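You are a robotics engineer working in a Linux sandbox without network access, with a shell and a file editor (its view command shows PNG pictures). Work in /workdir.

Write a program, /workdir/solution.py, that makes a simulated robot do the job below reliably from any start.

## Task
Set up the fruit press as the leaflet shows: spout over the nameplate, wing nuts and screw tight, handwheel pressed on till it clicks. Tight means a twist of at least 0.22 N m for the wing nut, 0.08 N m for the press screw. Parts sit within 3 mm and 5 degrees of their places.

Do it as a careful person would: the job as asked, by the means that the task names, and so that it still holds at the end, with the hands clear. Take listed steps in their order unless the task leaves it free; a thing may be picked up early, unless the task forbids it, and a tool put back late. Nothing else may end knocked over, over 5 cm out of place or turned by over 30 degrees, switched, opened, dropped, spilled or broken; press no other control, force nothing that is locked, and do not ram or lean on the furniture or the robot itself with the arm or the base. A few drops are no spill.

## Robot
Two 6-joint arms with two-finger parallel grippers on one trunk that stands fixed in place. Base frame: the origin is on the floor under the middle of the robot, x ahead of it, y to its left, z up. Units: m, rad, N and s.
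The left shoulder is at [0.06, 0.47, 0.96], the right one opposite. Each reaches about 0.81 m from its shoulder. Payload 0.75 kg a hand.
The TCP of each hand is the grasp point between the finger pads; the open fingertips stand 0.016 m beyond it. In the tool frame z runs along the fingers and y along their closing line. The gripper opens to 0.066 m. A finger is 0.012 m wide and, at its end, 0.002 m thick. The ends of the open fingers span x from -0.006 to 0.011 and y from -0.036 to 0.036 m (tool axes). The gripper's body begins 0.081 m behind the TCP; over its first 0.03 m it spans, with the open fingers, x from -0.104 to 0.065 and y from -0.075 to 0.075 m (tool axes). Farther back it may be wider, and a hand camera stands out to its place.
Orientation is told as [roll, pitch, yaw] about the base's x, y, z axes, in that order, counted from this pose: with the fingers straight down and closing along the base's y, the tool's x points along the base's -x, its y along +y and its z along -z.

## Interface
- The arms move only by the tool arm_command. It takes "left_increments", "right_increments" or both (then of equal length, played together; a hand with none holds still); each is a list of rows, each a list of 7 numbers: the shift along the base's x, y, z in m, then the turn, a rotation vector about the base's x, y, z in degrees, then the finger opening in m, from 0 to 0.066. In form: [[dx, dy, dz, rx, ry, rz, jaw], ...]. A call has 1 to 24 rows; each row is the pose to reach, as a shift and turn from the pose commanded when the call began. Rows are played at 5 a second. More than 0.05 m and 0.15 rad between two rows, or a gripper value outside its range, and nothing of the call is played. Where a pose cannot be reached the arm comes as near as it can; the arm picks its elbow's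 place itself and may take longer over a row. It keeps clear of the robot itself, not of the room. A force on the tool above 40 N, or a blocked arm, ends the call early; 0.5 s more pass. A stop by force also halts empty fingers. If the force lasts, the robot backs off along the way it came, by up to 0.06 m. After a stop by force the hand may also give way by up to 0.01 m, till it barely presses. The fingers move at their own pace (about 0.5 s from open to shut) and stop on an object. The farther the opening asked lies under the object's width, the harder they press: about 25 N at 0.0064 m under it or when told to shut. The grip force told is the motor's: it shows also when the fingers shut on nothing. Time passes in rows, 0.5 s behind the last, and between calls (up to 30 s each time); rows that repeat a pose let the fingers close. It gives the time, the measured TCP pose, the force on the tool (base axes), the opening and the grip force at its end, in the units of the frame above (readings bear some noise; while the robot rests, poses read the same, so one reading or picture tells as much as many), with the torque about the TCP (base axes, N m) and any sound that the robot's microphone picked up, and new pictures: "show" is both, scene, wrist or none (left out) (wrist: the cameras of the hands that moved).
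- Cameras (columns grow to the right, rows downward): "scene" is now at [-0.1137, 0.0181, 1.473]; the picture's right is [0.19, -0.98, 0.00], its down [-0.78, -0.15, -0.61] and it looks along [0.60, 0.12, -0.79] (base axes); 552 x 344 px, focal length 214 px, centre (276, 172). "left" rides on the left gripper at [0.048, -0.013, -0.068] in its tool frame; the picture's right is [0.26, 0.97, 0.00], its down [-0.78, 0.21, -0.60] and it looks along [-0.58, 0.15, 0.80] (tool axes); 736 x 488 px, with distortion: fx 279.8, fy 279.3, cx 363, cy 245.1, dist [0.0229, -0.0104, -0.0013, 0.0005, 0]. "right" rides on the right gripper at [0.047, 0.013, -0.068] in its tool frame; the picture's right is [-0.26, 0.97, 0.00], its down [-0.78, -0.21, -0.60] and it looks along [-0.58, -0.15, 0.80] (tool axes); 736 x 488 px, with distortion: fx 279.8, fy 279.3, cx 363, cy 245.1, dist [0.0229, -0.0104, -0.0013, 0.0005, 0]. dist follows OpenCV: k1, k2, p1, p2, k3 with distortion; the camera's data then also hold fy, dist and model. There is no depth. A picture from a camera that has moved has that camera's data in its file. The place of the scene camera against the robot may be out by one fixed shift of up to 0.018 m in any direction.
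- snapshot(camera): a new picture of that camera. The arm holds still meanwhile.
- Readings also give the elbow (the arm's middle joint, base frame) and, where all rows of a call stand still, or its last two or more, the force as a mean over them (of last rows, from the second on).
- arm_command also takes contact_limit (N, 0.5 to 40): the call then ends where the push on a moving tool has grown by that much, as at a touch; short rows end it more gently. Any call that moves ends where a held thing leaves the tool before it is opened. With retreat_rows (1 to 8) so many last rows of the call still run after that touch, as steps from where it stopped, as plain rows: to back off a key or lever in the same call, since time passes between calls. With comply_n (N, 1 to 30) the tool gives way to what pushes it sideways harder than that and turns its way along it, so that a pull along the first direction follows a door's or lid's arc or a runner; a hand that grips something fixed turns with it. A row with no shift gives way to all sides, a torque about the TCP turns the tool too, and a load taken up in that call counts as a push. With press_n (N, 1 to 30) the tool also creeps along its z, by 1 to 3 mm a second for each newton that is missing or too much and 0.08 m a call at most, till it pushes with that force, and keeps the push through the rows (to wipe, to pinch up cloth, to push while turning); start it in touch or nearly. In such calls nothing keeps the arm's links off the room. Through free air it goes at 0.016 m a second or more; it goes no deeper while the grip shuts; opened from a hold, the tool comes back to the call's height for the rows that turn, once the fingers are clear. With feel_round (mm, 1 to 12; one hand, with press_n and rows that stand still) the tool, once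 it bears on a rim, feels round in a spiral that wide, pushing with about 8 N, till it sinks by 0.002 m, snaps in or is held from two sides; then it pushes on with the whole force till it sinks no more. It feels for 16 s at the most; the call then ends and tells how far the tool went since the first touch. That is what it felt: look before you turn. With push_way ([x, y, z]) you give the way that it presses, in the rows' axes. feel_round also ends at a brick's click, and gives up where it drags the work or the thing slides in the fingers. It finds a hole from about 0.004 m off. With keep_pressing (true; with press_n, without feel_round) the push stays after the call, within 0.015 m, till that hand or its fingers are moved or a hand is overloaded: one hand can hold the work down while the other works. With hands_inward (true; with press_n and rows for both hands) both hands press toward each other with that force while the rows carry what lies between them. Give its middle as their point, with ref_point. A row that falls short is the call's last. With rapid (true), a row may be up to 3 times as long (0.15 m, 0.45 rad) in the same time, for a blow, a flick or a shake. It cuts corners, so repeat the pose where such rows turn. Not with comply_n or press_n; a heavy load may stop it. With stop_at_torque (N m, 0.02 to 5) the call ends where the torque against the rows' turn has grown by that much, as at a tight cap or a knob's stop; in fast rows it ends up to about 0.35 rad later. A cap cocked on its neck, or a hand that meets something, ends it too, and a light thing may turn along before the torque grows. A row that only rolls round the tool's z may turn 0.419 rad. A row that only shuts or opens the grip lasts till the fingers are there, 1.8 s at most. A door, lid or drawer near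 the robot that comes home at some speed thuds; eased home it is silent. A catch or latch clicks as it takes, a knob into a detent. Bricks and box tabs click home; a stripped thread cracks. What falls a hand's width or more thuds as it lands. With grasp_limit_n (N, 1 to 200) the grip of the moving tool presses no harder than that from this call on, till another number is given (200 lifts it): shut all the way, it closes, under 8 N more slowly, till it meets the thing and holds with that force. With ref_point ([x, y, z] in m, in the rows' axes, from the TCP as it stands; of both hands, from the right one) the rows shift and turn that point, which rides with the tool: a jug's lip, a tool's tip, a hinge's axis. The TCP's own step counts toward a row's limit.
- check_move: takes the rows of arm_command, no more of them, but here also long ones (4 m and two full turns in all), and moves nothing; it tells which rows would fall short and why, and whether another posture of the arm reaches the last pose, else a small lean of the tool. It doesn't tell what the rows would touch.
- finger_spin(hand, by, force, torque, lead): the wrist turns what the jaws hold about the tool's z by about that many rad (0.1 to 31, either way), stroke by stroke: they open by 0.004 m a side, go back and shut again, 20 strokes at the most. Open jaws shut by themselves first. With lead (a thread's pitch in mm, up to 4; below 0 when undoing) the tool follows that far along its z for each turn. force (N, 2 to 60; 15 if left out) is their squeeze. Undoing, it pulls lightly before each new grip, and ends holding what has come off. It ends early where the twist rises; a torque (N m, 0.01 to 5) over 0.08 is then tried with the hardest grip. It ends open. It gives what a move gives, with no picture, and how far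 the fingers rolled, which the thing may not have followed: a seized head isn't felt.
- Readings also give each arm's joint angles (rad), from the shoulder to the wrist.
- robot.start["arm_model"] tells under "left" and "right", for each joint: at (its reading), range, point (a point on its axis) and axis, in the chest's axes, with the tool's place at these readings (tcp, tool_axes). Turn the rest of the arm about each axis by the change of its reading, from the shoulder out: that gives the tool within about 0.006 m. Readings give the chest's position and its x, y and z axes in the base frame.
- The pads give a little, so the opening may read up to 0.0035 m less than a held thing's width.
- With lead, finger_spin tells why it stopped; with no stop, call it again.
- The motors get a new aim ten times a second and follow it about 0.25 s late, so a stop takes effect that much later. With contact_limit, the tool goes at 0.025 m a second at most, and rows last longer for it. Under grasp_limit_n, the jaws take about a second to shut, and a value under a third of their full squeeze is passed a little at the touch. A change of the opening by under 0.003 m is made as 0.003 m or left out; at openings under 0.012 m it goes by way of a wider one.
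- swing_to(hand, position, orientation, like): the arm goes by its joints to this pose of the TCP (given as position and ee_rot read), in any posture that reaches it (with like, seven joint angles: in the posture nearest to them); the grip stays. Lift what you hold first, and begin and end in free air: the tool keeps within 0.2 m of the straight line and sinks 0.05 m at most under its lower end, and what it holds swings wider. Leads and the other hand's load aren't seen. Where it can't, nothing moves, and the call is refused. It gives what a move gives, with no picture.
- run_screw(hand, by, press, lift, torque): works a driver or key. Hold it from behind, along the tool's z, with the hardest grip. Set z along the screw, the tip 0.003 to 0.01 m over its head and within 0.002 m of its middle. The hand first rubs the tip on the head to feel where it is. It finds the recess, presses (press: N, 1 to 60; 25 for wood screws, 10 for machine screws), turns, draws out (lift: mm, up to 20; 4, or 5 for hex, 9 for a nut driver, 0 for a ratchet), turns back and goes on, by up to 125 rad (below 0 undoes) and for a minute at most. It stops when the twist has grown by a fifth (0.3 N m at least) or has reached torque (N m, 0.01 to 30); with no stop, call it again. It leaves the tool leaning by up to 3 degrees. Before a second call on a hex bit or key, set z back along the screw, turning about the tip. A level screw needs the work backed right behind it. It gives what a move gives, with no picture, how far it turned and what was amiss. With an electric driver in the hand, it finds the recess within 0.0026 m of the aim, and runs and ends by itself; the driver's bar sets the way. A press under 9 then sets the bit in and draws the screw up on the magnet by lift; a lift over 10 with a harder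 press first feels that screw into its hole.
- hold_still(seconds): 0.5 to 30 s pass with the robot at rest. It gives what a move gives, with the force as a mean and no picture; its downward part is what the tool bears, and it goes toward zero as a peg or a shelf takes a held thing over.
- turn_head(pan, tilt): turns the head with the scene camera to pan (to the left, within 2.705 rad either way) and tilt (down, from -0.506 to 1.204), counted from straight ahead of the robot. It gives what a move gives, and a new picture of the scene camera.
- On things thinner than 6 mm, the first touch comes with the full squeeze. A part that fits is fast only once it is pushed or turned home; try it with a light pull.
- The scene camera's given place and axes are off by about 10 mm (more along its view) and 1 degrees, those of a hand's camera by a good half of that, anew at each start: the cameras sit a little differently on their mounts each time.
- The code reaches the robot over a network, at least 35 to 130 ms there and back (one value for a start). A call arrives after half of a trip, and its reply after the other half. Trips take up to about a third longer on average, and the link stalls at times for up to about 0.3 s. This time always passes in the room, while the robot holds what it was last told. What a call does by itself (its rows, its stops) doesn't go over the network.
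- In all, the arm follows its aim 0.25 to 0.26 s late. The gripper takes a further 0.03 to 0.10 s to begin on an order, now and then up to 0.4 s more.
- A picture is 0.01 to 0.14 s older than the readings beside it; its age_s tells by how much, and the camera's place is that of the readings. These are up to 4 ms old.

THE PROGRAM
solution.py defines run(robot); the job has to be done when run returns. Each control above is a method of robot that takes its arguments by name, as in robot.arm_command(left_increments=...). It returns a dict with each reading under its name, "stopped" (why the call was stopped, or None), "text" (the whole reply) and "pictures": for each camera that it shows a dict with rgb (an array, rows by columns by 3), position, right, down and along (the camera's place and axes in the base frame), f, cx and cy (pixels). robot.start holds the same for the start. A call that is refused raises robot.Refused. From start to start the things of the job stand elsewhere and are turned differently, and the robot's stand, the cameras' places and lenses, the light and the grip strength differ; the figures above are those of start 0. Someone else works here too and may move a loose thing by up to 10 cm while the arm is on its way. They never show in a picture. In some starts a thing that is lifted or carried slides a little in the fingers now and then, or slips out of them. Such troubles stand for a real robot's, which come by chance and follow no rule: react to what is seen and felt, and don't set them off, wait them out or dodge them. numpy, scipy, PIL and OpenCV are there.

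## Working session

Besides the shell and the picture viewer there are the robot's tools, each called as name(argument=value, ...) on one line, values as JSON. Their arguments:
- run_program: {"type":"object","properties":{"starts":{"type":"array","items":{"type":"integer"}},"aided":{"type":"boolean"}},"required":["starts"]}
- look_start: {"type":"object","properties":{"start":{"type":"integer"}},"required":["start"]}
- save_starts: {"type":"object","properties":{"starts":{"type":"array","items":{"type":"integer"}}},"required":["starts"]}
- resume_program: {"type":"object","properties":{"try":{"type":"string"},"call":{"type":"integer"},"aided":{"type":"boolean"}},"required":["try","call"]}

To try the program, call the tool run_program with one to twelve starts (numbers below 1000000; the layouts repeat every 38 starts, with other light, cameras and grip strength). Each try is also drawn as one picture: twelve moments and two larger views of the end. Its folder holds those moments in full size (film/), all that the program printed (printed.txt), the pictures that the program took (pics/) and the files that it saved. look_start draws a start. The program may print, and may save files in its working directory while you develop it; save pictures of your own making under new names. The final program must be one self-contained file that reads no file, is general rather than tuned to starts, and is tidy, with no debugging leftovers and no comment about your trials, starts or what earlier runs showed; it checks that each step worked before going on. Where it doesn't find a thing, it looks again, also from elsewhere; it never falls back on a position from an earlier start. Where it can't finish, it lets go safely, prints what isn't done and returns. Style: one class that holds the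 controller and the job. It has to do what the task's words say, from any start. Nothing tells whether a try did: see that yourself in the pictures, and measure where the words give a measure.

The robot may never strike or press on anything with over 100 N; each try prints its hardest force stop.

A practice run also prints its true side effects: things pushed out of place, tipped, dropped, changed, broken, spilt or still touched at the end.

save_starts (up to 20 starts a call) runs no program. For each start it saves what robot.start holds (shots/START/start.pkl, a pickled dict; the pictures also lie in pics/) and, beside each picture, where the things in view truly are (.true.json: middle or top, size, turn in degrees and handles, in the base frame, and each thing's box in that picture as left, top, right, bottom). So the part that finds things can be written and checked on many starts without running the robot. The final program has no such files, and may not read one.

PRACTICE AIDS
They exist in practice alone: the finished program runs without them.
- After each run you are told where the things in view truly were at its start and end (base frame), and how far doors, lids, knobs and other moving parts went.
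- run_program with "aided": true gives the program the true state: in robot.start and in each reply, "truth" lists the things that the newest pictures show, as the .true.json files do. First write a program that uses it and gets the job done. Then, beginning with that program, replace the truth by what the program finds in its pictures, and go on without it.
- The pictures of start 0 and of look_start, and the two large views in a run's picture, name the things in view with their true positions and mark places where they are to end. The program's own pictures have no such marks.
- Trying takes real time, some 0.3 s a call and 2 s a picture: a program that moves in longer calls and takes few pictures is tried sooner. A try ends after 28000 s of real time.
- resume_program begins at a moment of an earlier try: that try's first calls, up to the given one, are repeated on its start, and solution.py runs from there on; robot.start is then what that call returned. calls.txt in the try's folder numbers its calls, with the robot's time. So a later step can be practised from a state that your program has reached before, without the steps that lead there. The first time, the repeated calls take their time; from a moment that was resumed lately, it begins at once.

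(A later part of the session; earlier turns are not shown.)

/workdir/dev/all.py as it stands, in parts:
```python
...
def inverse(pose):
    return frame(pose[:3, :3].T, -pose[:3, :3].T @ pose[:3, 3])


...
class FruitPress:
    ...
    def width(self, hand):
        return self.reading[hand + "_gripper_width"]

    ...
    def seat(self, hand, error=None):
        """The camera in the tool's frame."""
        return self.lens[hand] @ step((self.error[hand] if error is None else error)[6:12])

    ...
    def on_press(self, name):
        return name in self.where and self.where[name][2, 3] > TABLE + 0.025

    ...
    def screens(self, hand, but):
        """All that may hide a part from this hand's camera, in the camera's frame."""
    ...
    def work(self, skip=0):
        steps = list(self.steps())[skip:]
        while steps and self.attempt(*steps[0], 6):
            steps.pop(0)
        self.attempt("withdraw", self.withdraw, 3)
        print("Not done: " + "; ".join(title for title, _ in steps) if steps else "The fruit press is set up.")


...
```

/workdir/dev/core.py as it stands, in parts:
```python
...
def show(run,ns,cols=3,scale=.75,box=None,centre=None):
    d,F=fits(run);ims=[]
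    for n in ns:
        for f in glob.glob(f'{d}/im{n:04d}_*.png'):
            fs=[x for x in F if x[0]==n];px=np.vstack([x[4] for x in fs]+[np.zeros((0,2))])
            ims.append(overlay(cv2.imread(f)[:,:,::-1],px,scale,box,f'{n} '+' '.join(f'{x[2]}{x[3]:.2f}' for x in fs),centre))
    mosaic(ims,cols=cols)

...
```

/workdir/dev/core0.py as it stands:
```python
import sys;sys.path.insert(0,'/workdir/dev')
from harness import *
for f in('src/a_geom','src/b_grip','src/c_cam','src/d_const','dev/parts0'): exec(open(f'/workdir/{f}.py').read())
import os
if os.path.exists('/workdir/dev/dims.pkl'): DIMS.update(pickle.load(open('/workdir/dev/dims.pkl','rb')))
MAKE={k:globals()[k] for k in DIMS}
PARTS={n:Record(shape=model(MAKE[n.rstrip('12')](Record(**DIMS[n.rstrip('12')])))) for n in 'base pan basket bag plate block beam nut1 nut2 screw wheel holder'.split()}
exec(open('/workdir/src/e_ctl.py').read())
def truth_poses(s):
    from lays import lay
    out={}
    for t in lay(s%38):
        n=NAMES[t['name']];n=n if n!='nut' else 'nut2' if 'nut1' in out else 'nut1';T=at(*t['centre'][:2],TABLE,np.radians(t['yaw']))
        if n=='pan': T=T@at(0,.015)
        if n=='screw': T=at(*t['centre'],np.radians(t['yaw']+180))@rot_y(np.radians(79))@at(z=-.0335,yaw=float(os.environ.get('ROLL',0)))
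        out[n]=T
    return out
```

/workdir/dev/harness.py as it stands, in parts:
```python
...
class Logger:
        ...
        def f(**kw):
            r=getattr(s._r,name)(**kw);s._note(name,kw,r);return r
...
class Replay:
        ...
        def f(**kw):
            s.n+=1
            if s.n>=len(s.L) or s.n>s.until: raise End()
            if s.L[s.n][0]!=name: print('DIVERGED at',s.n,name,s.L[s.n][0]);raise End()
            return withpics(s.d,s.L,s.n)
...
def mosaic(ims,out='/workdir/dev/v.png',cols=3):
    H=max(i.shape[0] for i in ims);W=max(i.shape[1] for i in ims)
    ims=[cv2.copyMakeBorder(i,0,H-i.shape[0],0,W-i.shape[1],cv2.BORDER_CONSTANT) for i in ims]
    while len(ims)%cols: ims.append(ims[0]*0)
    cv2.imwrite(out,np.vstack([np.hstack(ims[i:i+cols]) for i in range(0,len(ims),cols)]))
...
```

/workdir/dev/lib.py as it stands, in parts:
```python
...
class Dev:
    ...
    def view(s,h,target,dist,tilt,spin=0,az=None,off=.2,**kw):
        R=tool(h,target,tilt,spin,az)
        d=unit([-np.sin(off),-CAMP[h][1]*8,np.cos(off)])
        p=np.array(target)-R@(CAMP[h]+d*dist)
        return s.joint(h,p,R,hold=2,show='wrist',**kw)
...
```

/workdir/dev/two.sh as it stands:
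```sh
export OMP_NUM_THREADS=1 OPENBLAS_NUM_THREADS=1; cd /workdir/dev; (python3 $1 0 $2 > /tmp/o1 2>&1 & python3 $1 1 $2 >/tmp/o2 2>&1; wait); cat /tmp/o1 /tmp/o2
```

```bash
cd /workdir/dev; for s in 163 156; do echo == $s; awk '$1>=130 && $1<=230' ../runs/038_start$s/dev.txt | grep -v search | cut -c1-170 | tail -n 70 | head -62; done
```

```text
== 163
199 sight right basket 0.83 161 0.4 True [ 0.  -0.  -0.1]
199 sight right block 0.83 24 0.7 True [ 0.   0.  -0.1]
199 sight right beam 0.86 147 1.6 True [ 0.1  0.2 -0.2]
199 sight right holder 0.98 106 0.5 True [ 0. -0. -0.]
199 sight right bag 0.94 77 0.4 True [ 0.1 -0.  -0. ]
199 sight right wheel 0.96 26 0.1 True [ 0. -0. -0.]
201 sight right base 0.79 45 0.5 True [ 0.2 -0.3 -0.1]
201 sight right basket 0.78 174 0.6 True [-0.1 -0.   0. ]
201 sight right beam 0.87 49 0.5 True [-0. -0. -0.]
201 sight right bag 0.91 80 0.8 True [ 0.2 -0.3 -0.1]
203 sight right base 0.72 261 0.5 True [-0.4 -0.   0.2]
203 sight right block 0.95 106 1.1 True [ 0.1  0.1 -0. ]
203 sight right beam 0.86 206 1.6 True [ 0.4 -0.2 -0.6]
203 sight right holder 0.97 106 0.5 True [0. 0. 0.]
203 sight right wheel 0.94 128 0.4 True [ 0. -0. -0.]
203 sight right nut1 0.82 97 0.2 True [ 0. -0. -0.]
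203 sight right nut2 0.75 98 0.1 True [-0.  0. -0.]
203 sight right screw 0.73 129 1.2 True [ 0.2 -0.  -0.1]
205 sight right base 0.63 101 0.5 False [0. 0. 0.]
205 sight right basket 0.81 172 0.7 True [ 0.1 -0.5 -0.1]
205 sight right beam 0.85 209 0.4 True [ 0.  -0.2 -0.2]
205 sight right holder 0.85 57 0.5 True [-0.2 -0.1  0. ]
205 sight right bag 0.88 105 1.0 True [-0.1  0.1  0. ]
205 sight right wheel 0.88 128 0.7 True [-0.1  0.   0.2]
205 sight right nut1 0.81 96 0.3 True [ 0.  -0.   0.1]
205 sight right screw 0.71 130 0.4 True [-0.  -0.1 -0. ]
207 sight right base 0.69 173 0.4 True [-0.2 -0.1  0.1]
207 sight right basket 0.87 132 0.5 True [-0.1 -0.2  0. ]
207 sight right beam 0.93 157 0.8 True [ 0.2 -0.2  0.1]
207 sight right holder 0.9 106 0.3 True [-0.   0.   0.1]
207 sight right bag 0.86 103 0.5 True [ 0.1 -0.1 -0.2]
207 sight right wheel 1.0 30 0.2 True [ 0.  0. -0.]
207 sight right nut1 0.85 13 0.1 True [0. 0. 0.]
209 sight right base 0.64 37 1.2 False [0. 0. 0.]
209 sight right basket 0.78 177 0.6 True [-0.1 -0.5 -0. ]
209 sight right beam 0.9 50 0.6 True [ 0. -0.  0.]
209 sight right bag 0.95 101 1.8 True [ 0.4 -0.1 -0.6]
209 TROUBLE put on the pan not found: pan
213 sight right base 0.64 378 0.6 False [0. 0. 0.]
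213 sight right base 0.64 378 0.2 True [ 0.3  0.5 -0.1]
215 sight right base 0.7 347 0.5 True [-0.5 -0.3 -0.1]
215 sight right nut2 0.76 96 0.3 True [-0.1  0.2  0. ]
217 sight right base 0.67 414 1.0 False [0. 0. 0.]
217 sight right plate 0.9 111 0.3 True [-0.1 -0.1 -0.2]
217 sight right block 0.68 91 0.7 True [-0.3  0.2  0.4]
217 sight right nut2 0.65 31 0.4 False [0. 0. 0.]
220 sight right base 0.8 341 0.5 True [ 0.   0.  -0.3]
220 sight right basket 0.73 92 0.5 True [ 0.1 -0.  -0.1]
220 sight right block 0.83 18 0.8 True [ 0.2 -0.   0.1]
220 sight right beam 0.98 53 0.6 True [-0. -0. -0.]
220 sight right holder 1.0 106 0.4 True [-0.1  0.  -0.1]
220 sight right bag 1.0 74 0.4 True [-0.   0.1 -0. ]
220 sight right wheel 0.78 47 0.7 True [ 0.  -0.1  0.1]
220 sight right nut1 0.86 96 0.2 True [ 0.  -0.1 -0. ]
223 sight left base 0.82 348 1.1 True [ 0.4 -0.7  0.1]
223 sight left plate 0.95 46 1.2 True [0.3 0.  0.2]
223 sight left block 1.0 19 0.5 True [ 0.  0. -0.]
223 sight left holder 1.0 35 0.2 True [-0.  0.  0.]
225 sight left base 0.64 40 0.8 False [0. 0. 0.]
225 sight left basket 0.7 20 0.8 False [0. 0. 0.]
227 sight left base 0.87 245 1.3 True [ 0.9 -0.5 -0.7]
227 sight left plate 0.83 134 0.9 True [-0.1 -0.3  0.4]
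== 156
130 sight left base 0.98 160 1.2 True [ 1.3  0.5 -0.9]
131 settle True 1 [-17.4   3.4  15.5  -0.4   0.2  -0.2] -> [-0.3  0.8  2.1 -0.4  0.1 -0. ]
132 settle True 1 [-28.   12.5  28.5  -0.4   0.1  -0. ] -> [-0.4 -0.4  0.7 -0.6  0.2  0.2]
137 PULLED left 0.1 [ 0.0261  0.001  -0.    ] [ 0.0404  0.0065 -0.    ] 0.0133
140 sight left base 0.96 148 0.4 True [-3.1  0.9 -0. ]
140 MARK reachd 193.0 []
142 sight left base 0.82 349 0.7 True [-0.9  0.  -0.3]
142 votes -3.2215234637260437
144 sight left base 0.86 270 0.7 True [-0.6 -0.3  0.1]
144 votes -3.2215234637260437
146 sight left base 0.82 351 0.3 True [-0.1 -0.1 -0.2]
146 votes -4.221523463726044
149 sight right base 0.87 382 2.3 True [ 1.4  2.6 -1.4]
149 votes -3.2331897616386414
151 sight right base 0.86 329 0.8 True [ 0.5  0.3 -0.3]
151 votes -3.2331897616386414
153 sight right base 0.89 327 1.5 True [ 0.8  1.3 -0.2]
153 votes -4.233189761638641
153 MARK nameplatef 216.0 []
153 PLAN pan left last 0.5 lean 0.0 drawback 0.0 0.9 s
156 sight left pan 0.54 212 1.6 True [0.3 1.8 0.3]
158 sight left pan 0.45 144 0.6 True [0.2 0.3 0. ]
159 settle True 1 [ 0.5 -1.7  9.2  0.3 -0.  -0.3] -> [ 0.9  1.  -0.1  0.1 -0.1  0.2]
162 descend 3 [-1.7  0.6 -0.9  0.1  0.4 -0.2] [-3.8  0.3  0.9]
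163 settle True 1 [-1.7  0.6 -0.9  0.1  0.4 -0.2] -> [ 0.6  0.2  0.2  0.   0.2 -0.2]
166 hold pan 0.63 61 [-1.4 -0.5 -0.6 -2.4 -1.1  2.6] w 0.0037
169 hold pan 0.73 59 [-1.   0.2  0.4 -0.4  0.8  0.7] w 0.0037
169 sight left base 0.96 19 0.6 True [-0.7 -0.1  0.3]
171 descend 2 [ 0.1  1.5 -0.8  0.2  0.3 -0.3] [-4.4  5.7 -0.7]
172 hold pan 0.72 59 [-0.1 -0.   0.1 -0.   0.1 -0.1] w 0.0037
172 sight left base 1.0 19 0.5 True [-0.3 -0.1  0.3]
177 descend 5 [-0.3 -0.5  0.6 -0.1  0.1  0.1] [-1.4  1.  -0.4]
177 settle True 0 [-0.3 -0.5  0.6 -0.1  0.1  0.1] -> [-0.3 -0.5  0.6 -0.1  0.1  0.1]
183 descend 6 [-0.1 -0.3  0.6 -0.1 -0.2 -0. ] [-2.9  3.9  0.1]
183 descend 0 [-0.1 -0.3 -2.4 -0.1 -0.2 -0. ] [-2.9  3.9  0.1]
188 descend 5 [ 1.  -1.5  3.3 -0.3 -0.3  0. ] [ 0.9 -2.1  9.4]
189 hold pan 0.72 57 [-0.3  0.3 -0.3 -0.2 -0.6  1.2] w 0.0041
193 sight left base 1.0 36 0.7 True [-0.  -0.   0.6]
193 sight left pan 0.59 158 0.7 True [-1.1 -0.  -0.5]
193 SEATED pan [-1.9  0.7  0.2 -0.5  0.1  1.9] 0.6990655941224951
193 MARK panp 275.0 [([-2.0, 1.1, 1.0], 0.782, 0)]
193 PLAN basket right last 0.23 lean 0.0 drawback 0.0 1.3 s
196 sight right basket 0.8 160 1.7 True [-0.3 -1.7  0.8]
198 sight right basket 0.8 139 0.9 True [ 0.2 -0.4  0.1]
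199 settle True 1 [ 1.7 -0.2  8.8  0.2 -0.1 -0.1] -> [ 0.7 -1.1  0.4 -0.1 -0.  -0.2]
202 descend 3 [-0.8 -0.  -2.7 -0.1  0.  -0.2] [2.2 1.3 1.2]
202 settle True 0 [-0.8 -0.  -2.7 -0.1  0.  -0.2] -> [-0.8 -0.  -2.7 -0.1  0.  -0.2]
205 hold basket 0.58 74 [-3.5  2.8 -1.1  2.  -0.6 -0. ] w 0.0075
207 hold basket 0.58 74 [-0.2  0.1 -0.1  0.2  0.3  0. ] w 0.0075
207 sight right base 1.0 15 0.4 True [-0.4 -0.   0.2]
207 sight right pan 0.51 42 0.4 False [0. 0. 0.]
210 descend 3 [ 0.9  1.3 -0.2  0.4 -0.2  0. ] [-1.1  0.  -1.1]
211 hold basket 0.55 74 [-0.1  0.1 -0.1  0.   0.1  0. ] w 0.0075
211 sight right base 1.0 14 0.3 True [ 0.  -0.2  0. ]
211 sight right pan 0.48 36 0.5 False [0. 0. 0.]
213 descend 2 [-0.6 -0.2 -0.  -0.2 -0.  -0.1] [-3.2 -6.  -0.6]
213 settle True 0 [-0.6 -0.2 -0.  -0.2 -0.  -0.1] -> [-0.6 -0.2 -0.  -0.2 -0.  -0.1]
220 descend 7 [-0.   1.   0.8  0.4  0.1  0.1] [2.2 4.5 6.8]
221 hold basket 0.58 68 [ 0.9  1.2 -0.9  0.7 -0.6  0. ] w 0.0075
225 sight right base 0.9 31 0.3 True [-0.2  0.   0.1]
225 sight right pan 0.51 72 1.3 False [0. 0. 0.]
225 sight right basket 0.52 127 1.1 False [0. 0. 0.]
```

```bash
cd /workdir/dev; awk '$1>=118 && $1<=172' ../runs/038_start163/dev.txt | grep -v search | cut -c1-170; awk '$1>=225 && $1<=228' ../runs/038_start156/dev.txt; python3 -c "
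from core import *
import re
ns=lambda S,a,b:sorted({int(l.split()[0]) for l in open(f'../runs/038_start{S}/dev.txt') if (' hold ' in l or ' sight ' in l) and a<=int(l.split()[0])<=b})
show('038_start156',[156,158,166,172,193,205,211,221,225,227],3,.75)
"
```

```text
119 sight left base 0.82 329 1.6 True [ 1.2  0.7 -1.1]
119 votes 4.0
122 sight right base 0.83 321 1.4 True [-0.6 -0.4 -0.9]
122 votes 5.0
124 sight right base 0.83 236 1.0 True [-0.5 -0.3 -0.2]
124 votes 5.0
126 sight right base 0.85 363 0.9 True [ 0.  -0.1 -0.6]
126 votes 4.0
126 MARK nameplatef 198.2 []
126 PLAN pan left last 0.15 lean 0.0 drawback 0.0 1.0 s
129 sight left pan 0.6 196 3.8 True [ 0.8 -4.4  3. ]
131 sight left pan 0.68 113 1.5 True [ 0.1 -0.7  0.5]
132 settle True 1 [ 2.3  1.   9.6 -0.1 -0.3  0.2] -> [ 0.7  1.1 -0.1 -0.2 -0.2  0. ]
135 descend 3 [ 0.1 -0.8 -0.2  0.  -0.  -0. ] [-4.1  2.5  1.1]
135 settle True 0 [ 0.1 -0.8 -0.2  0.  -0.  -0. ] -> [ 0.1 -0.8 -0.2  0.  -0.  -0. ]
138 hold pan 0.76 27 [ 3.7 -0.5 -0.3  0.5  2.  -1.8] w 0.0025
141 hold pan 0.7 26 [-0.  -0.  -0.3  0.2  0.2  0.7] w 0.0025
141 sight left base 0.78 18 0.5 False [0. 0. 0.]
145 descend 4 [ 0.3  0.7 -0.8 -0.1  0.2 -0.3] [-0.6  1.7 -1.3]
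146 hold pan 0.69 26 [ 0.1 -0.1 -0.1  0.  -0.1 -0.1] w 0.0025
146 sight left base 0.73 18 0.6 False [0. 0. 0.]
148 descend 2 [ 0.6  0.1  0.5 -0.1 -0.1  0. ] [-0.9  3.8 -1.5]
148 settle True 0 [ 0.6  0.1  0.5 -0.1 -0.1  0. ] -> [ 0.6  0.1  0.5 -0.1 -0.1  0. ]
161 descend 13 [ 0.8 -0.3  0.7 -0.2 -0.1 -0. ] [ 1.1 -0.5  5.5]
161 descend 0 [ 0.8 -0.3 -2.3 -0.2 -0.1 -0. ] [ 1.1 -0.5  5.5]
162 descend 1 [ 0.7 -0.4  3.7 -0.1 -0.2 -0. ] [-0.8  2.5  8.5]
163 hold pan 0.7 26 [ 0.9 -0.4 -0.3 -0.2  0.4 -1. ] w 0.0025
167 sight left base 0.76 30 0.8 True [ 0.1 -0.2  0.8]
167 sight left pan 0.39 157 1.5 False [0. 0. 0.]
169 sight left base 0.87 147 1.1 True [ 0.6 -0.6  0.7]
169 sight left pan 0.5 201 1.4 False [0. 0. 0.]
169 TROUBLE put on the pan the pan does not sit in its place
225 sight right base 0.9 31 0.3 True [-0.2  0.   0.1]
225 sight right pan 0.51 72 1.3 False [0. 0. 0.]
225 sight right basket 0.52 127 1.1 False [0. 0. 0.]
227 sight right base 0.94 137 0.7 True [ 0.5  0.2 -0.5]
227 sight right pan 0.62 68 1.7 True [-0.1  0.7  0. ]
227 sight right basket 0.33 161 2.6 False [0. 0. 0.]
227 TROUBLE put on the basket the basket does not sit in its place
```

View /workdir/dev/v.png

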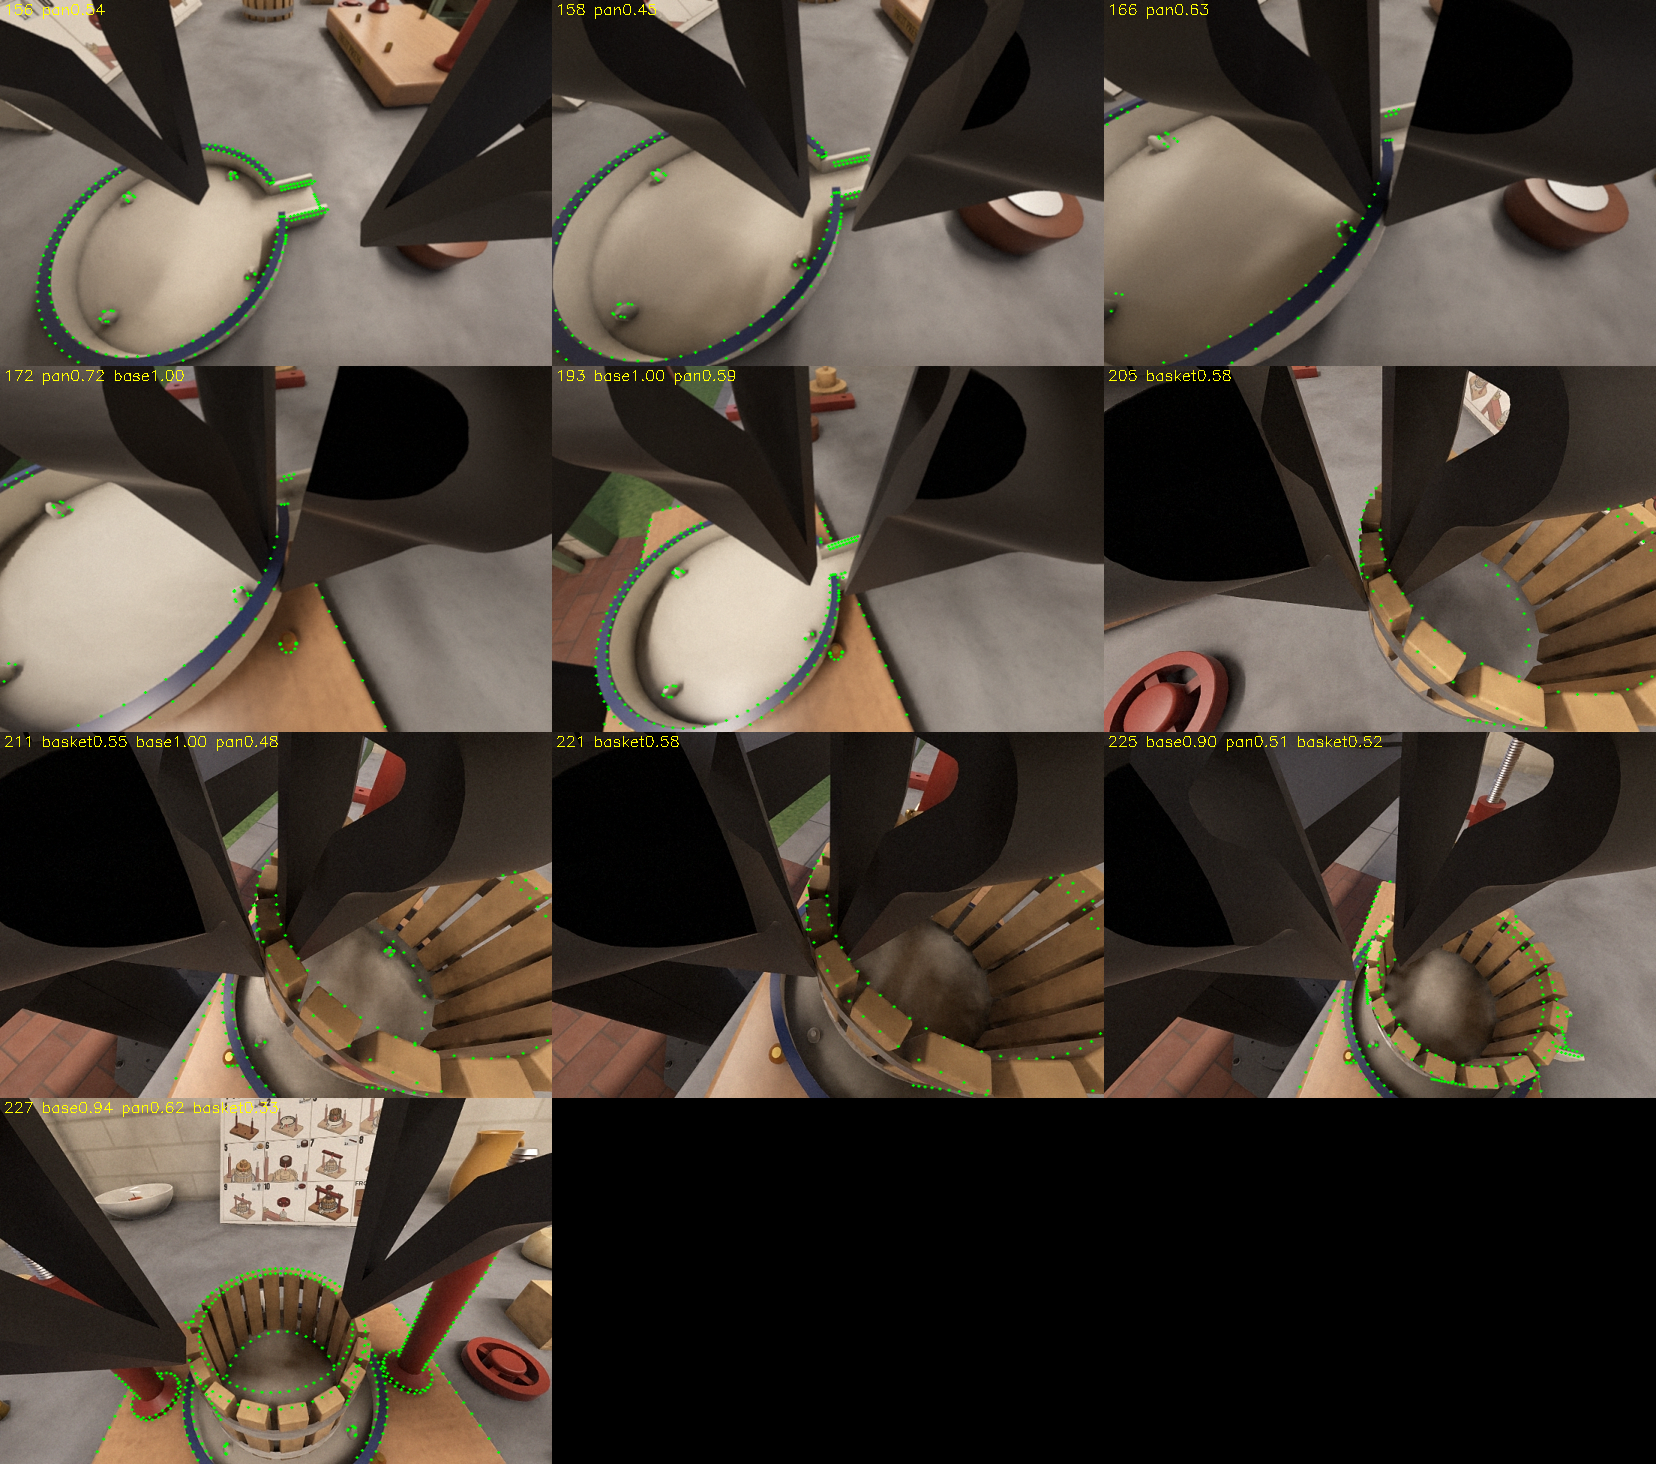

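```bash
cd /workdir/dev; for s in 157 162 164; do echo == $s; n=$(grep -m1 "MARK nameplatef" ../runs/038_start$s/dev.txt | cut -d' ' -f1); awk -v n=$n '$1>=n && $1<=n+45' ../runs/038_start$s/dev.txt | grep -v search | grep -E "pan|STOP|descend" | cut -c1-170 | head -22; done
```

```text
== 157
179 PLAN pan left last 1.67 lean 24.0 drawback 0.0 1.0 s
183 sight left pan 0.61 164 2.0 True [-0.   0.5  2. ]
185 sight left pan 0.73 156 1.2 True [0.6 0.2 0.3]
189 descend 3 [ 0.5 -0.8 -0.5 -0.1  0.   0.1] [ 0.3 -1.1  1.1]
192 hold pan 0.3 98 [0. 0. 0. 0. 0. 0.] w 0.0031
192 TROUBLE put on the pan the pan is not held as it should be
196 hold pan 0.36 96 [0. 0. 0. 0. 0. 0.] w 0.0031
198 hold pan 0.37 95 [0. 0. 0. 0. 0. 0.] w 0.0031
202 descend 4 [-0.9  0.6 -0.5  0.2  0.3  0.1] [-2.4  1.1 -1.1]
206 descend 4 [ 1.1 -1.2 12.9 -0.4 -0.  -0.2] [-5.8  1.   7.8]
210 sight left pan 0.58 146 2.7 True [ 7.5 -2.5 -1.7]
214 PLAN pan left last 1.65 lean 24.0 drawback 0.0 0.8 s
217 sight left pan 0.47 170 0.6 True [-0.1  0.1 -0.2]
219 sight left pan 0.33 158 1.1 False [0. 0. 0.]
223 descend 3 [ 0.6 -0.1  1.4 -0.1  0.  -0.1] [-5.9  2.4  6.4]
== 162
168 PLAN pan left last 0.33 lean 0.0 drawback 0.0 0.8 s
171 sight left pan 0.53 223 2.1 True [1.3 0.3 1.1]
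173 sight left pan 0.58 182 1.0 True [0.1 0.  0.3]
177 descend 3 [ 0.2  0.  -0.3  0.1 -0.1  0. ] [ 0.1 -1.4  1.9]
180 hold pan 0.5 91 [0. 0. 0. 0. 0. 0.] w 0.0032
183 hold pan 0.38 90 [0. 0. 0. 0. 0. 0.] w 0.0032
183 TROUBLE put on the pan the pan is not held as it should be
187 hold pan 0.39 80 [0. 0. 0. 0. 0. 0.] w 0.0032
190 hold pan 0.55 88 [ 3.8 -1.6  0.9  1.  -1.3 -3.1] w 0.0032
194 descend 4 [ 0.9 -0.4  0.5 -0.1 -0.3  0.2] [ 1.1 -0.1 -1.8]
198 descend 4 [ 1.8  0.7 11.8 -0.2 -0.6 -0.1] [ 1.2 -0.1  6.2]
202 sight left pan 0.55 168 0.8 False [0. 0. 0.]
204 PLAN pan left last 0.32 lean 0.0 drawback 0.0 0.7 s
206 sight left pan 0.57 222 1.0 True [-0.7  1.2  1. ]
208 sight left pan 0.57 178 1.1 True [ 0.4 -0.1 -0.2]
== 164
118 PLAN pan left last 0.44 lean 0.0 drawback 0.0 0.8 s
121 sight left pan 0.59 224 1.5 True [ 0.2  0.9 -0.6]
123 sight left pan 0.62 185 1.6 True [ 0.3 -0.9  0.3]
128 descend 4 [ 1.   0.4  0.6 -0.1  0.   0. ] [ 0.8 -0.6  1.1]
131 hold pan 0.38 86 [0. 0. 0. 0. 0. 0.] w 0.0032
131 TROUBLE put on the pan the pan is not held as it should be
135 hold pan 0.4 86 [0. 0. 0. 0. 0. 0.] w 0.0032
137 hold pan 0.38 88 [0. 0. 0. 0. 0. 0.] w 0.0032
141 descend 4 [-1.5  0.4 -0.  -0.1  0.1  0.2] [-4.6  1.5 -1. ]
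146 descend 5 [ 1.2 -1.5 11.7 -0.1 -0.3 -0.6] [-1.6  0.1  9.1]
150 sight left pan 0.23 169 0.4 False [0. 0. 0.]
153 PLAN pan left last 0.44 lean 0.0 drawback 0.0 0.9 s
156 sight left pan 0.26 225 1.0 False [0. 0. 0.]
```

```bash
cd /workdir/dev; python3 -c "
from core import *
o=[]
for S,ns in((157,[183,185,192]),(162,[171,173,183]),(164,[121,131,156]),(163,[129,138,169])):
    show(f'038_start{S}',ns,3,.8);o.append(cv2.imread('v.png'))
cv2.imwrite('v.png',np.vstack(o))
"
```

```text
(no output)
```

View /workdir/dev/v.png

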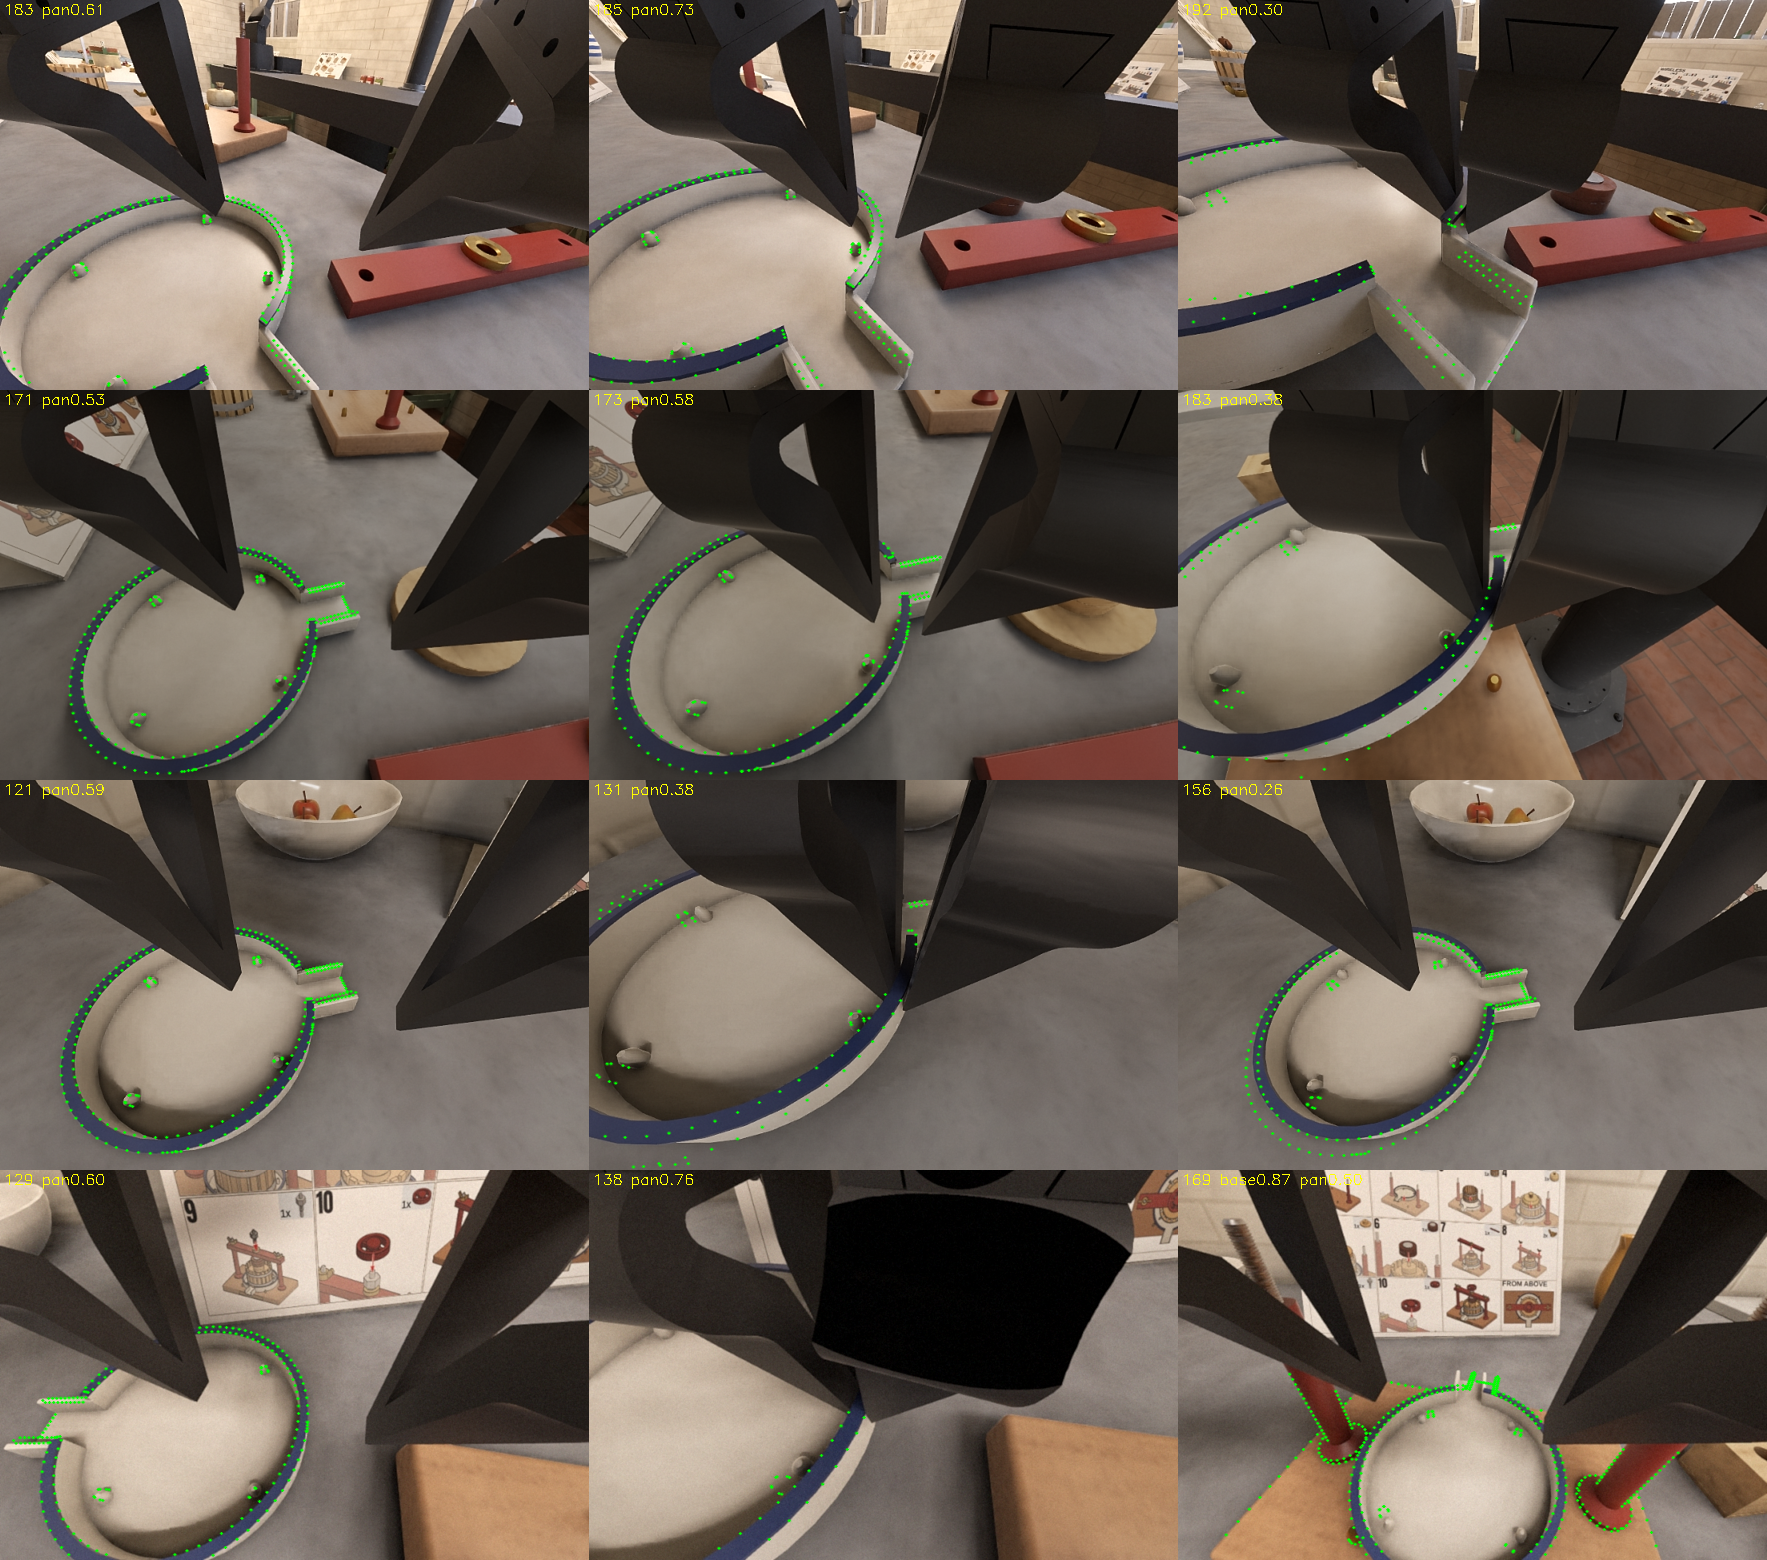

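```bash
cd /workdir/dev; cat fitdims.py | head -50; python3 -c "
from core import *
def crop(f,x0,y0,x1,y1,k):
    im=cv2.rotate(cv2.imread(f),cv2.ROTATE_180)[y0:y1,x0:x1];return cv2.resize(cv2.convertScaleAbs(im,alpha=1.3),None,fx=k,fy=k,interpolation=cv2.INTER_CUBIC)
mosaic([crop('../runs/038_start157/im0192_left.png',0,160,480,488,2),crop('../runs/038_start157/im0185_left.png',0,160,480,488,2),crop('../runs/038_start162/im0183_left.png',0,160,480,488,2),crop('../runs/038_start162/im0171_left.png',40,160,520,488,2)],cols=2)
"
```

```text
import sys; sys.path.insert(0,'/workdir/dev')
from core0 import *
d,L=readlog('010');idx=pickle.load(open(d+'/idx.pkl','rb'));st=withpics(d,L,0)
VW=[]
for n,h,name in idx:
    r=withpics(d,L,n);rd=next(L[k][2] for k in range(n,-1,-1) if 'left_position' in L[k][2]);VW.append(Record(n=n,h=h,name=name,v=prepare(r['pictures'][h]),rd=rd))
def ekf():
    s=FruitPress(Record(start=st));T=truth_poses(2);T['wheel']=at(.288,-.182,TABLE,.09)
    for n,p in T.items(): s.note(n,p,[.0005,.0005,.0002,.001,.001,.01] if n!='screw' else [.002]*3+[.03,.03,.1])
    for h in HANDS: s.find_fingers(h,prepare(st['pictures'][h]))
    for rep in range(2):
      for w in VW:
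        s.reading=w.rd;s.drift(w.h)
        for n in dict.fromkeys(['base','pan','beam','holder',w.name]):
            if n=='base' or n==w.name or rep or w.name!='base': f=s.sight(w.h,w.v,n,.6 if n!=w.name else .35)
        w.M={n:s.expect(w.h,n).pose for n in T};w.scr={n:s.screens(w.h,n) for n in T}
    print(*[(h,np.degrees(s.error[h][:6]).round(2)) for h in HANDS]);return s
def bundle(kind,fixed,rounds=(5,4,3,3,2,2)):
    D=dict(DIMS[kind]);free=[k for k in D if k not in fixed];mk=lambda D:model_fast(MAKE[kind](Record(**D)))
    vs=[(w,n) for w in VW for n in w.M if n.rstrip('12')==kind and (w.name==n or kind=='holder' and np.linalg.norm(w.M[n][:3,3])<.25)];Ms=[w.M[n] for w,n in vs]
    info=np.diag(1/np.array([.0007]*3+[.003]*2+[.02])**2)
    for Lr in (rounds if kind!='bag' else (8,6,6,6)):
        sh=model(MAKE[kind](Record(**D)));alt=[mk({**D,k:D[k]+.02}) for k in free];A=np.eye(len(free))/2.**2;b=np.zeros(len(free));Q=[];back=[]
        for j,(w,n) in enumerate(vs):
            f=fit_edges(w.v,sh,Ms[j],w.M[n],info,w.scr[n],(Lr,Lr));Q.append(f.score)
            if not f.count: continue
            M=Ms[j]=f.pose;eye=inverse(M)[:3,3];P=np.nan_to_num(contour(sh,eye)[f.index,:3]);u,J=edge_rates(w.v,M,P,f.normals);r=((f.targets-u)*f.normals).sum(1)
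            K=np.stack([((project(w.v,apply(M,np.nan_to_num(contour(a,eye)[f.index,:3])))-u)*f.normals).sum(1)/.02 for a in alt],1);K[np.abs(K)>100]=0
            W=f.weight;Hi=np.linalg.inv((J.T*W)@J+info);C=(K.T*W)@J;g=(J.T*W)@r-info@between(w.M[n],M)
            A+=(K.T*W)@K-C@Hi@C.T;b+=(K.T*W)@r-C@Hi@g;back.append((j,Hi,C,g))
        x=np.linalg.solve(A,b)
        for j,Hi,C,g in back: Ms[j]=Ms[j]@step(Hi@(g-C.T@x))
        for k,dx in zip(free,x): D[k]+=dx
    print(kind,np.round(Q,2),' '.join(f'{k}={D[k]:.2f}±{e*.4:.2f}' for k,e in zip(free,np.sqrt(np.diag(np.linalg.inv(A))))))
    DIMS[kind]=D;sh=model(MAKE[kind](Record(**D)))
    for n in PARTS:
        if n.rstrip('12')==kind: PARTS[n].shape=sh
    return [(w,n,M) for (w,n),M in zip(vs,Ms)]
def model_fast(items): return Record(edges=np.vstack([v for k,v in items if k=='edge']),flanks=[v for k,v in items if k=='flank'],bulges=[v for k,v in items if k=='bulge'])
FIX=dict(base='',pan='h',basket='',bag='',plate='',block='',wheel='',beam='',nut='',screw='',holder='')
if __name__=='__main__':
    out={}
    for it in range(2):
        s=ekf()
        for k in (sys.argv[1:] or FIX): out[k]=bundle(k,FIX[k].split())
    pickle.dump(DIMS,open('/workdir/dev/dims.pkl','wb'))
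    pickle.dump({k:[(w.n,w.h,visible_edges(w.v,PARTS[n].shape,M,w.scr[n])[2]) for w,n,M in o] for k,o in out.items()},open('/workdir/dev/ov.pkl','wb'))
    for n,p in s.where.items(): print(n,p[:3,3],np.degrees([yaw_of(p),tilt_of(p)]).round(1))
```

View /workdir/dev/v.png

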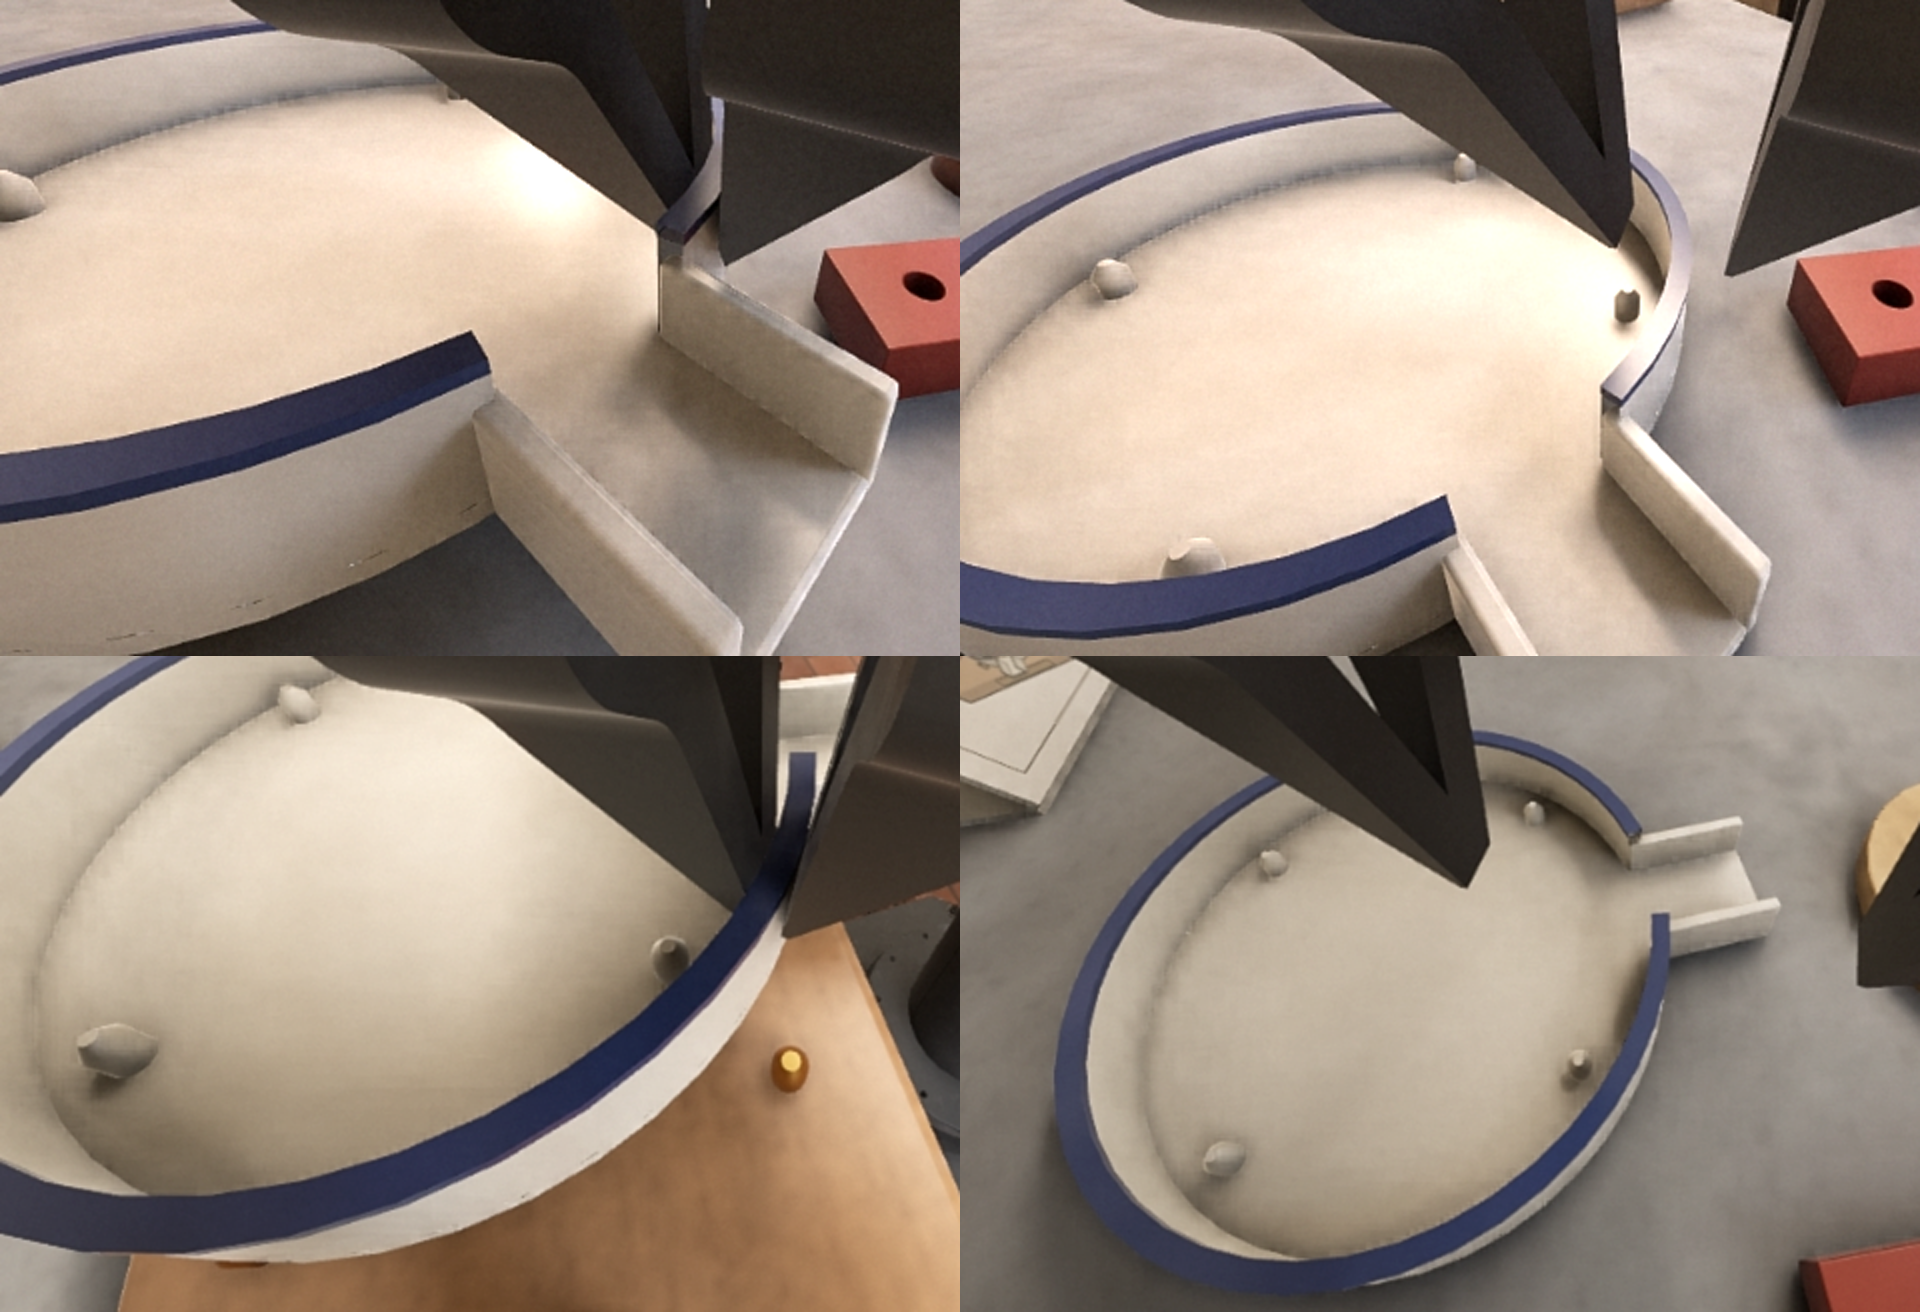

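```bash
cd /workdir/dev; mkdir -p /workdir/data; cp -r ../src /workdir/data/src038; cat > t20.py <<'EOF'
import sys; sys.path.insert(0,'/workdir/dev')
from core import *
os.chdir('/tmp')
class Rec(Quiet):
    verbose=False
    def scr(s,hand,name):
        names=[('jaw',s.width(hand))]+[n for n in s.where if n!=name]+([s.held[hand].name] if s.held[hand] and s.held[hand].name!=name else [])
        return list(zip(names,[p for _,p in s.screens(hand,name)]))
    def sight(s,hand,view,name,*a,**k):
        sc=s.scr(hand,name);f=super().sight(hand,view,name,*a,**k)
        if f.count: s.out.append(dict(run=s.run,n=view.n,hand=hand,name=name,held=False,prior=f.expected.pose,spread=f.expected.spread,pose=f.pose,score=f.score,count=f.count,good=f.good,screens=sc,on=s.on_press(name)))
        return f
    def check_hold(s,hand,view):
        name=s.held[hand].name;prior=inverse(s.seat(hand))@s.held[hand].pose;sc=s.scr(hand,name);f=super().check_hold(hand,view)
        if f.count: s.out.append(dict(run=s.run,n=view.n,hand=hand,name=name,held=True,prior=prior,spread=None,pose=f.pose,score=f.score,count=f.count,good=f.score>.5,screens=sc,on=False))
        return f
for S in eval(sys.argv[2])[int(sys.argv[1])::2]:
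    run=f'038_start{S}';r=Replay(run,until=10**9 if S in(158,159,160,161,165) else 240);s=Rec(r);s.out=[];s.run=run
    try: s.work()
    except End: pass
    pickle.dump(s.out,open(f'/workdir/data/fits{S}.pkl','wb'));print(S,r.n,len(s.out),flush=True)
EOF
time sh two.sh t20.py "[158,159,160,161,165,152,154,156,157,162,163,164]" | grep -v "^put on\|^draw the"
```

```text
The fruit press is set up.
158 873 328
Not done: put on the screw; tighten the screw; put on the wheel; press the handwheel home
160 725 283
The fruit press is set up.
165 889 320
Not done: draw the base within reach; find the nameplate; put on the pan; put on the basket; put on the bag; put on the plate; put on the block; put on the beam; put on the nut1; tighten the nut1; put on the nut2; tighten the nut2; put on the screw; tighten the screw; put on the wheel; press the handwheel home
154 108 72
157 241 103
163 241 205
find the parts: not found: basket
The fruit press is set up.
159 898 464
The fruit press is set up.
161 944 348
Not done: draw the base within reach; find the nameplate; put on the pan; put on the basket; put on the bag; put on the plate; put on the block; put on the beam; put on the nut1; tighten the nut1; put on the nut2; tighten the nut2; put on the screw; tighten the screw; put on the wheel; press the handwheel home
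152 149 77
156 241 122
162 241 150
164 241 275
real	6m50.961s
user	12m55.069s
sys	0m3.433s
```

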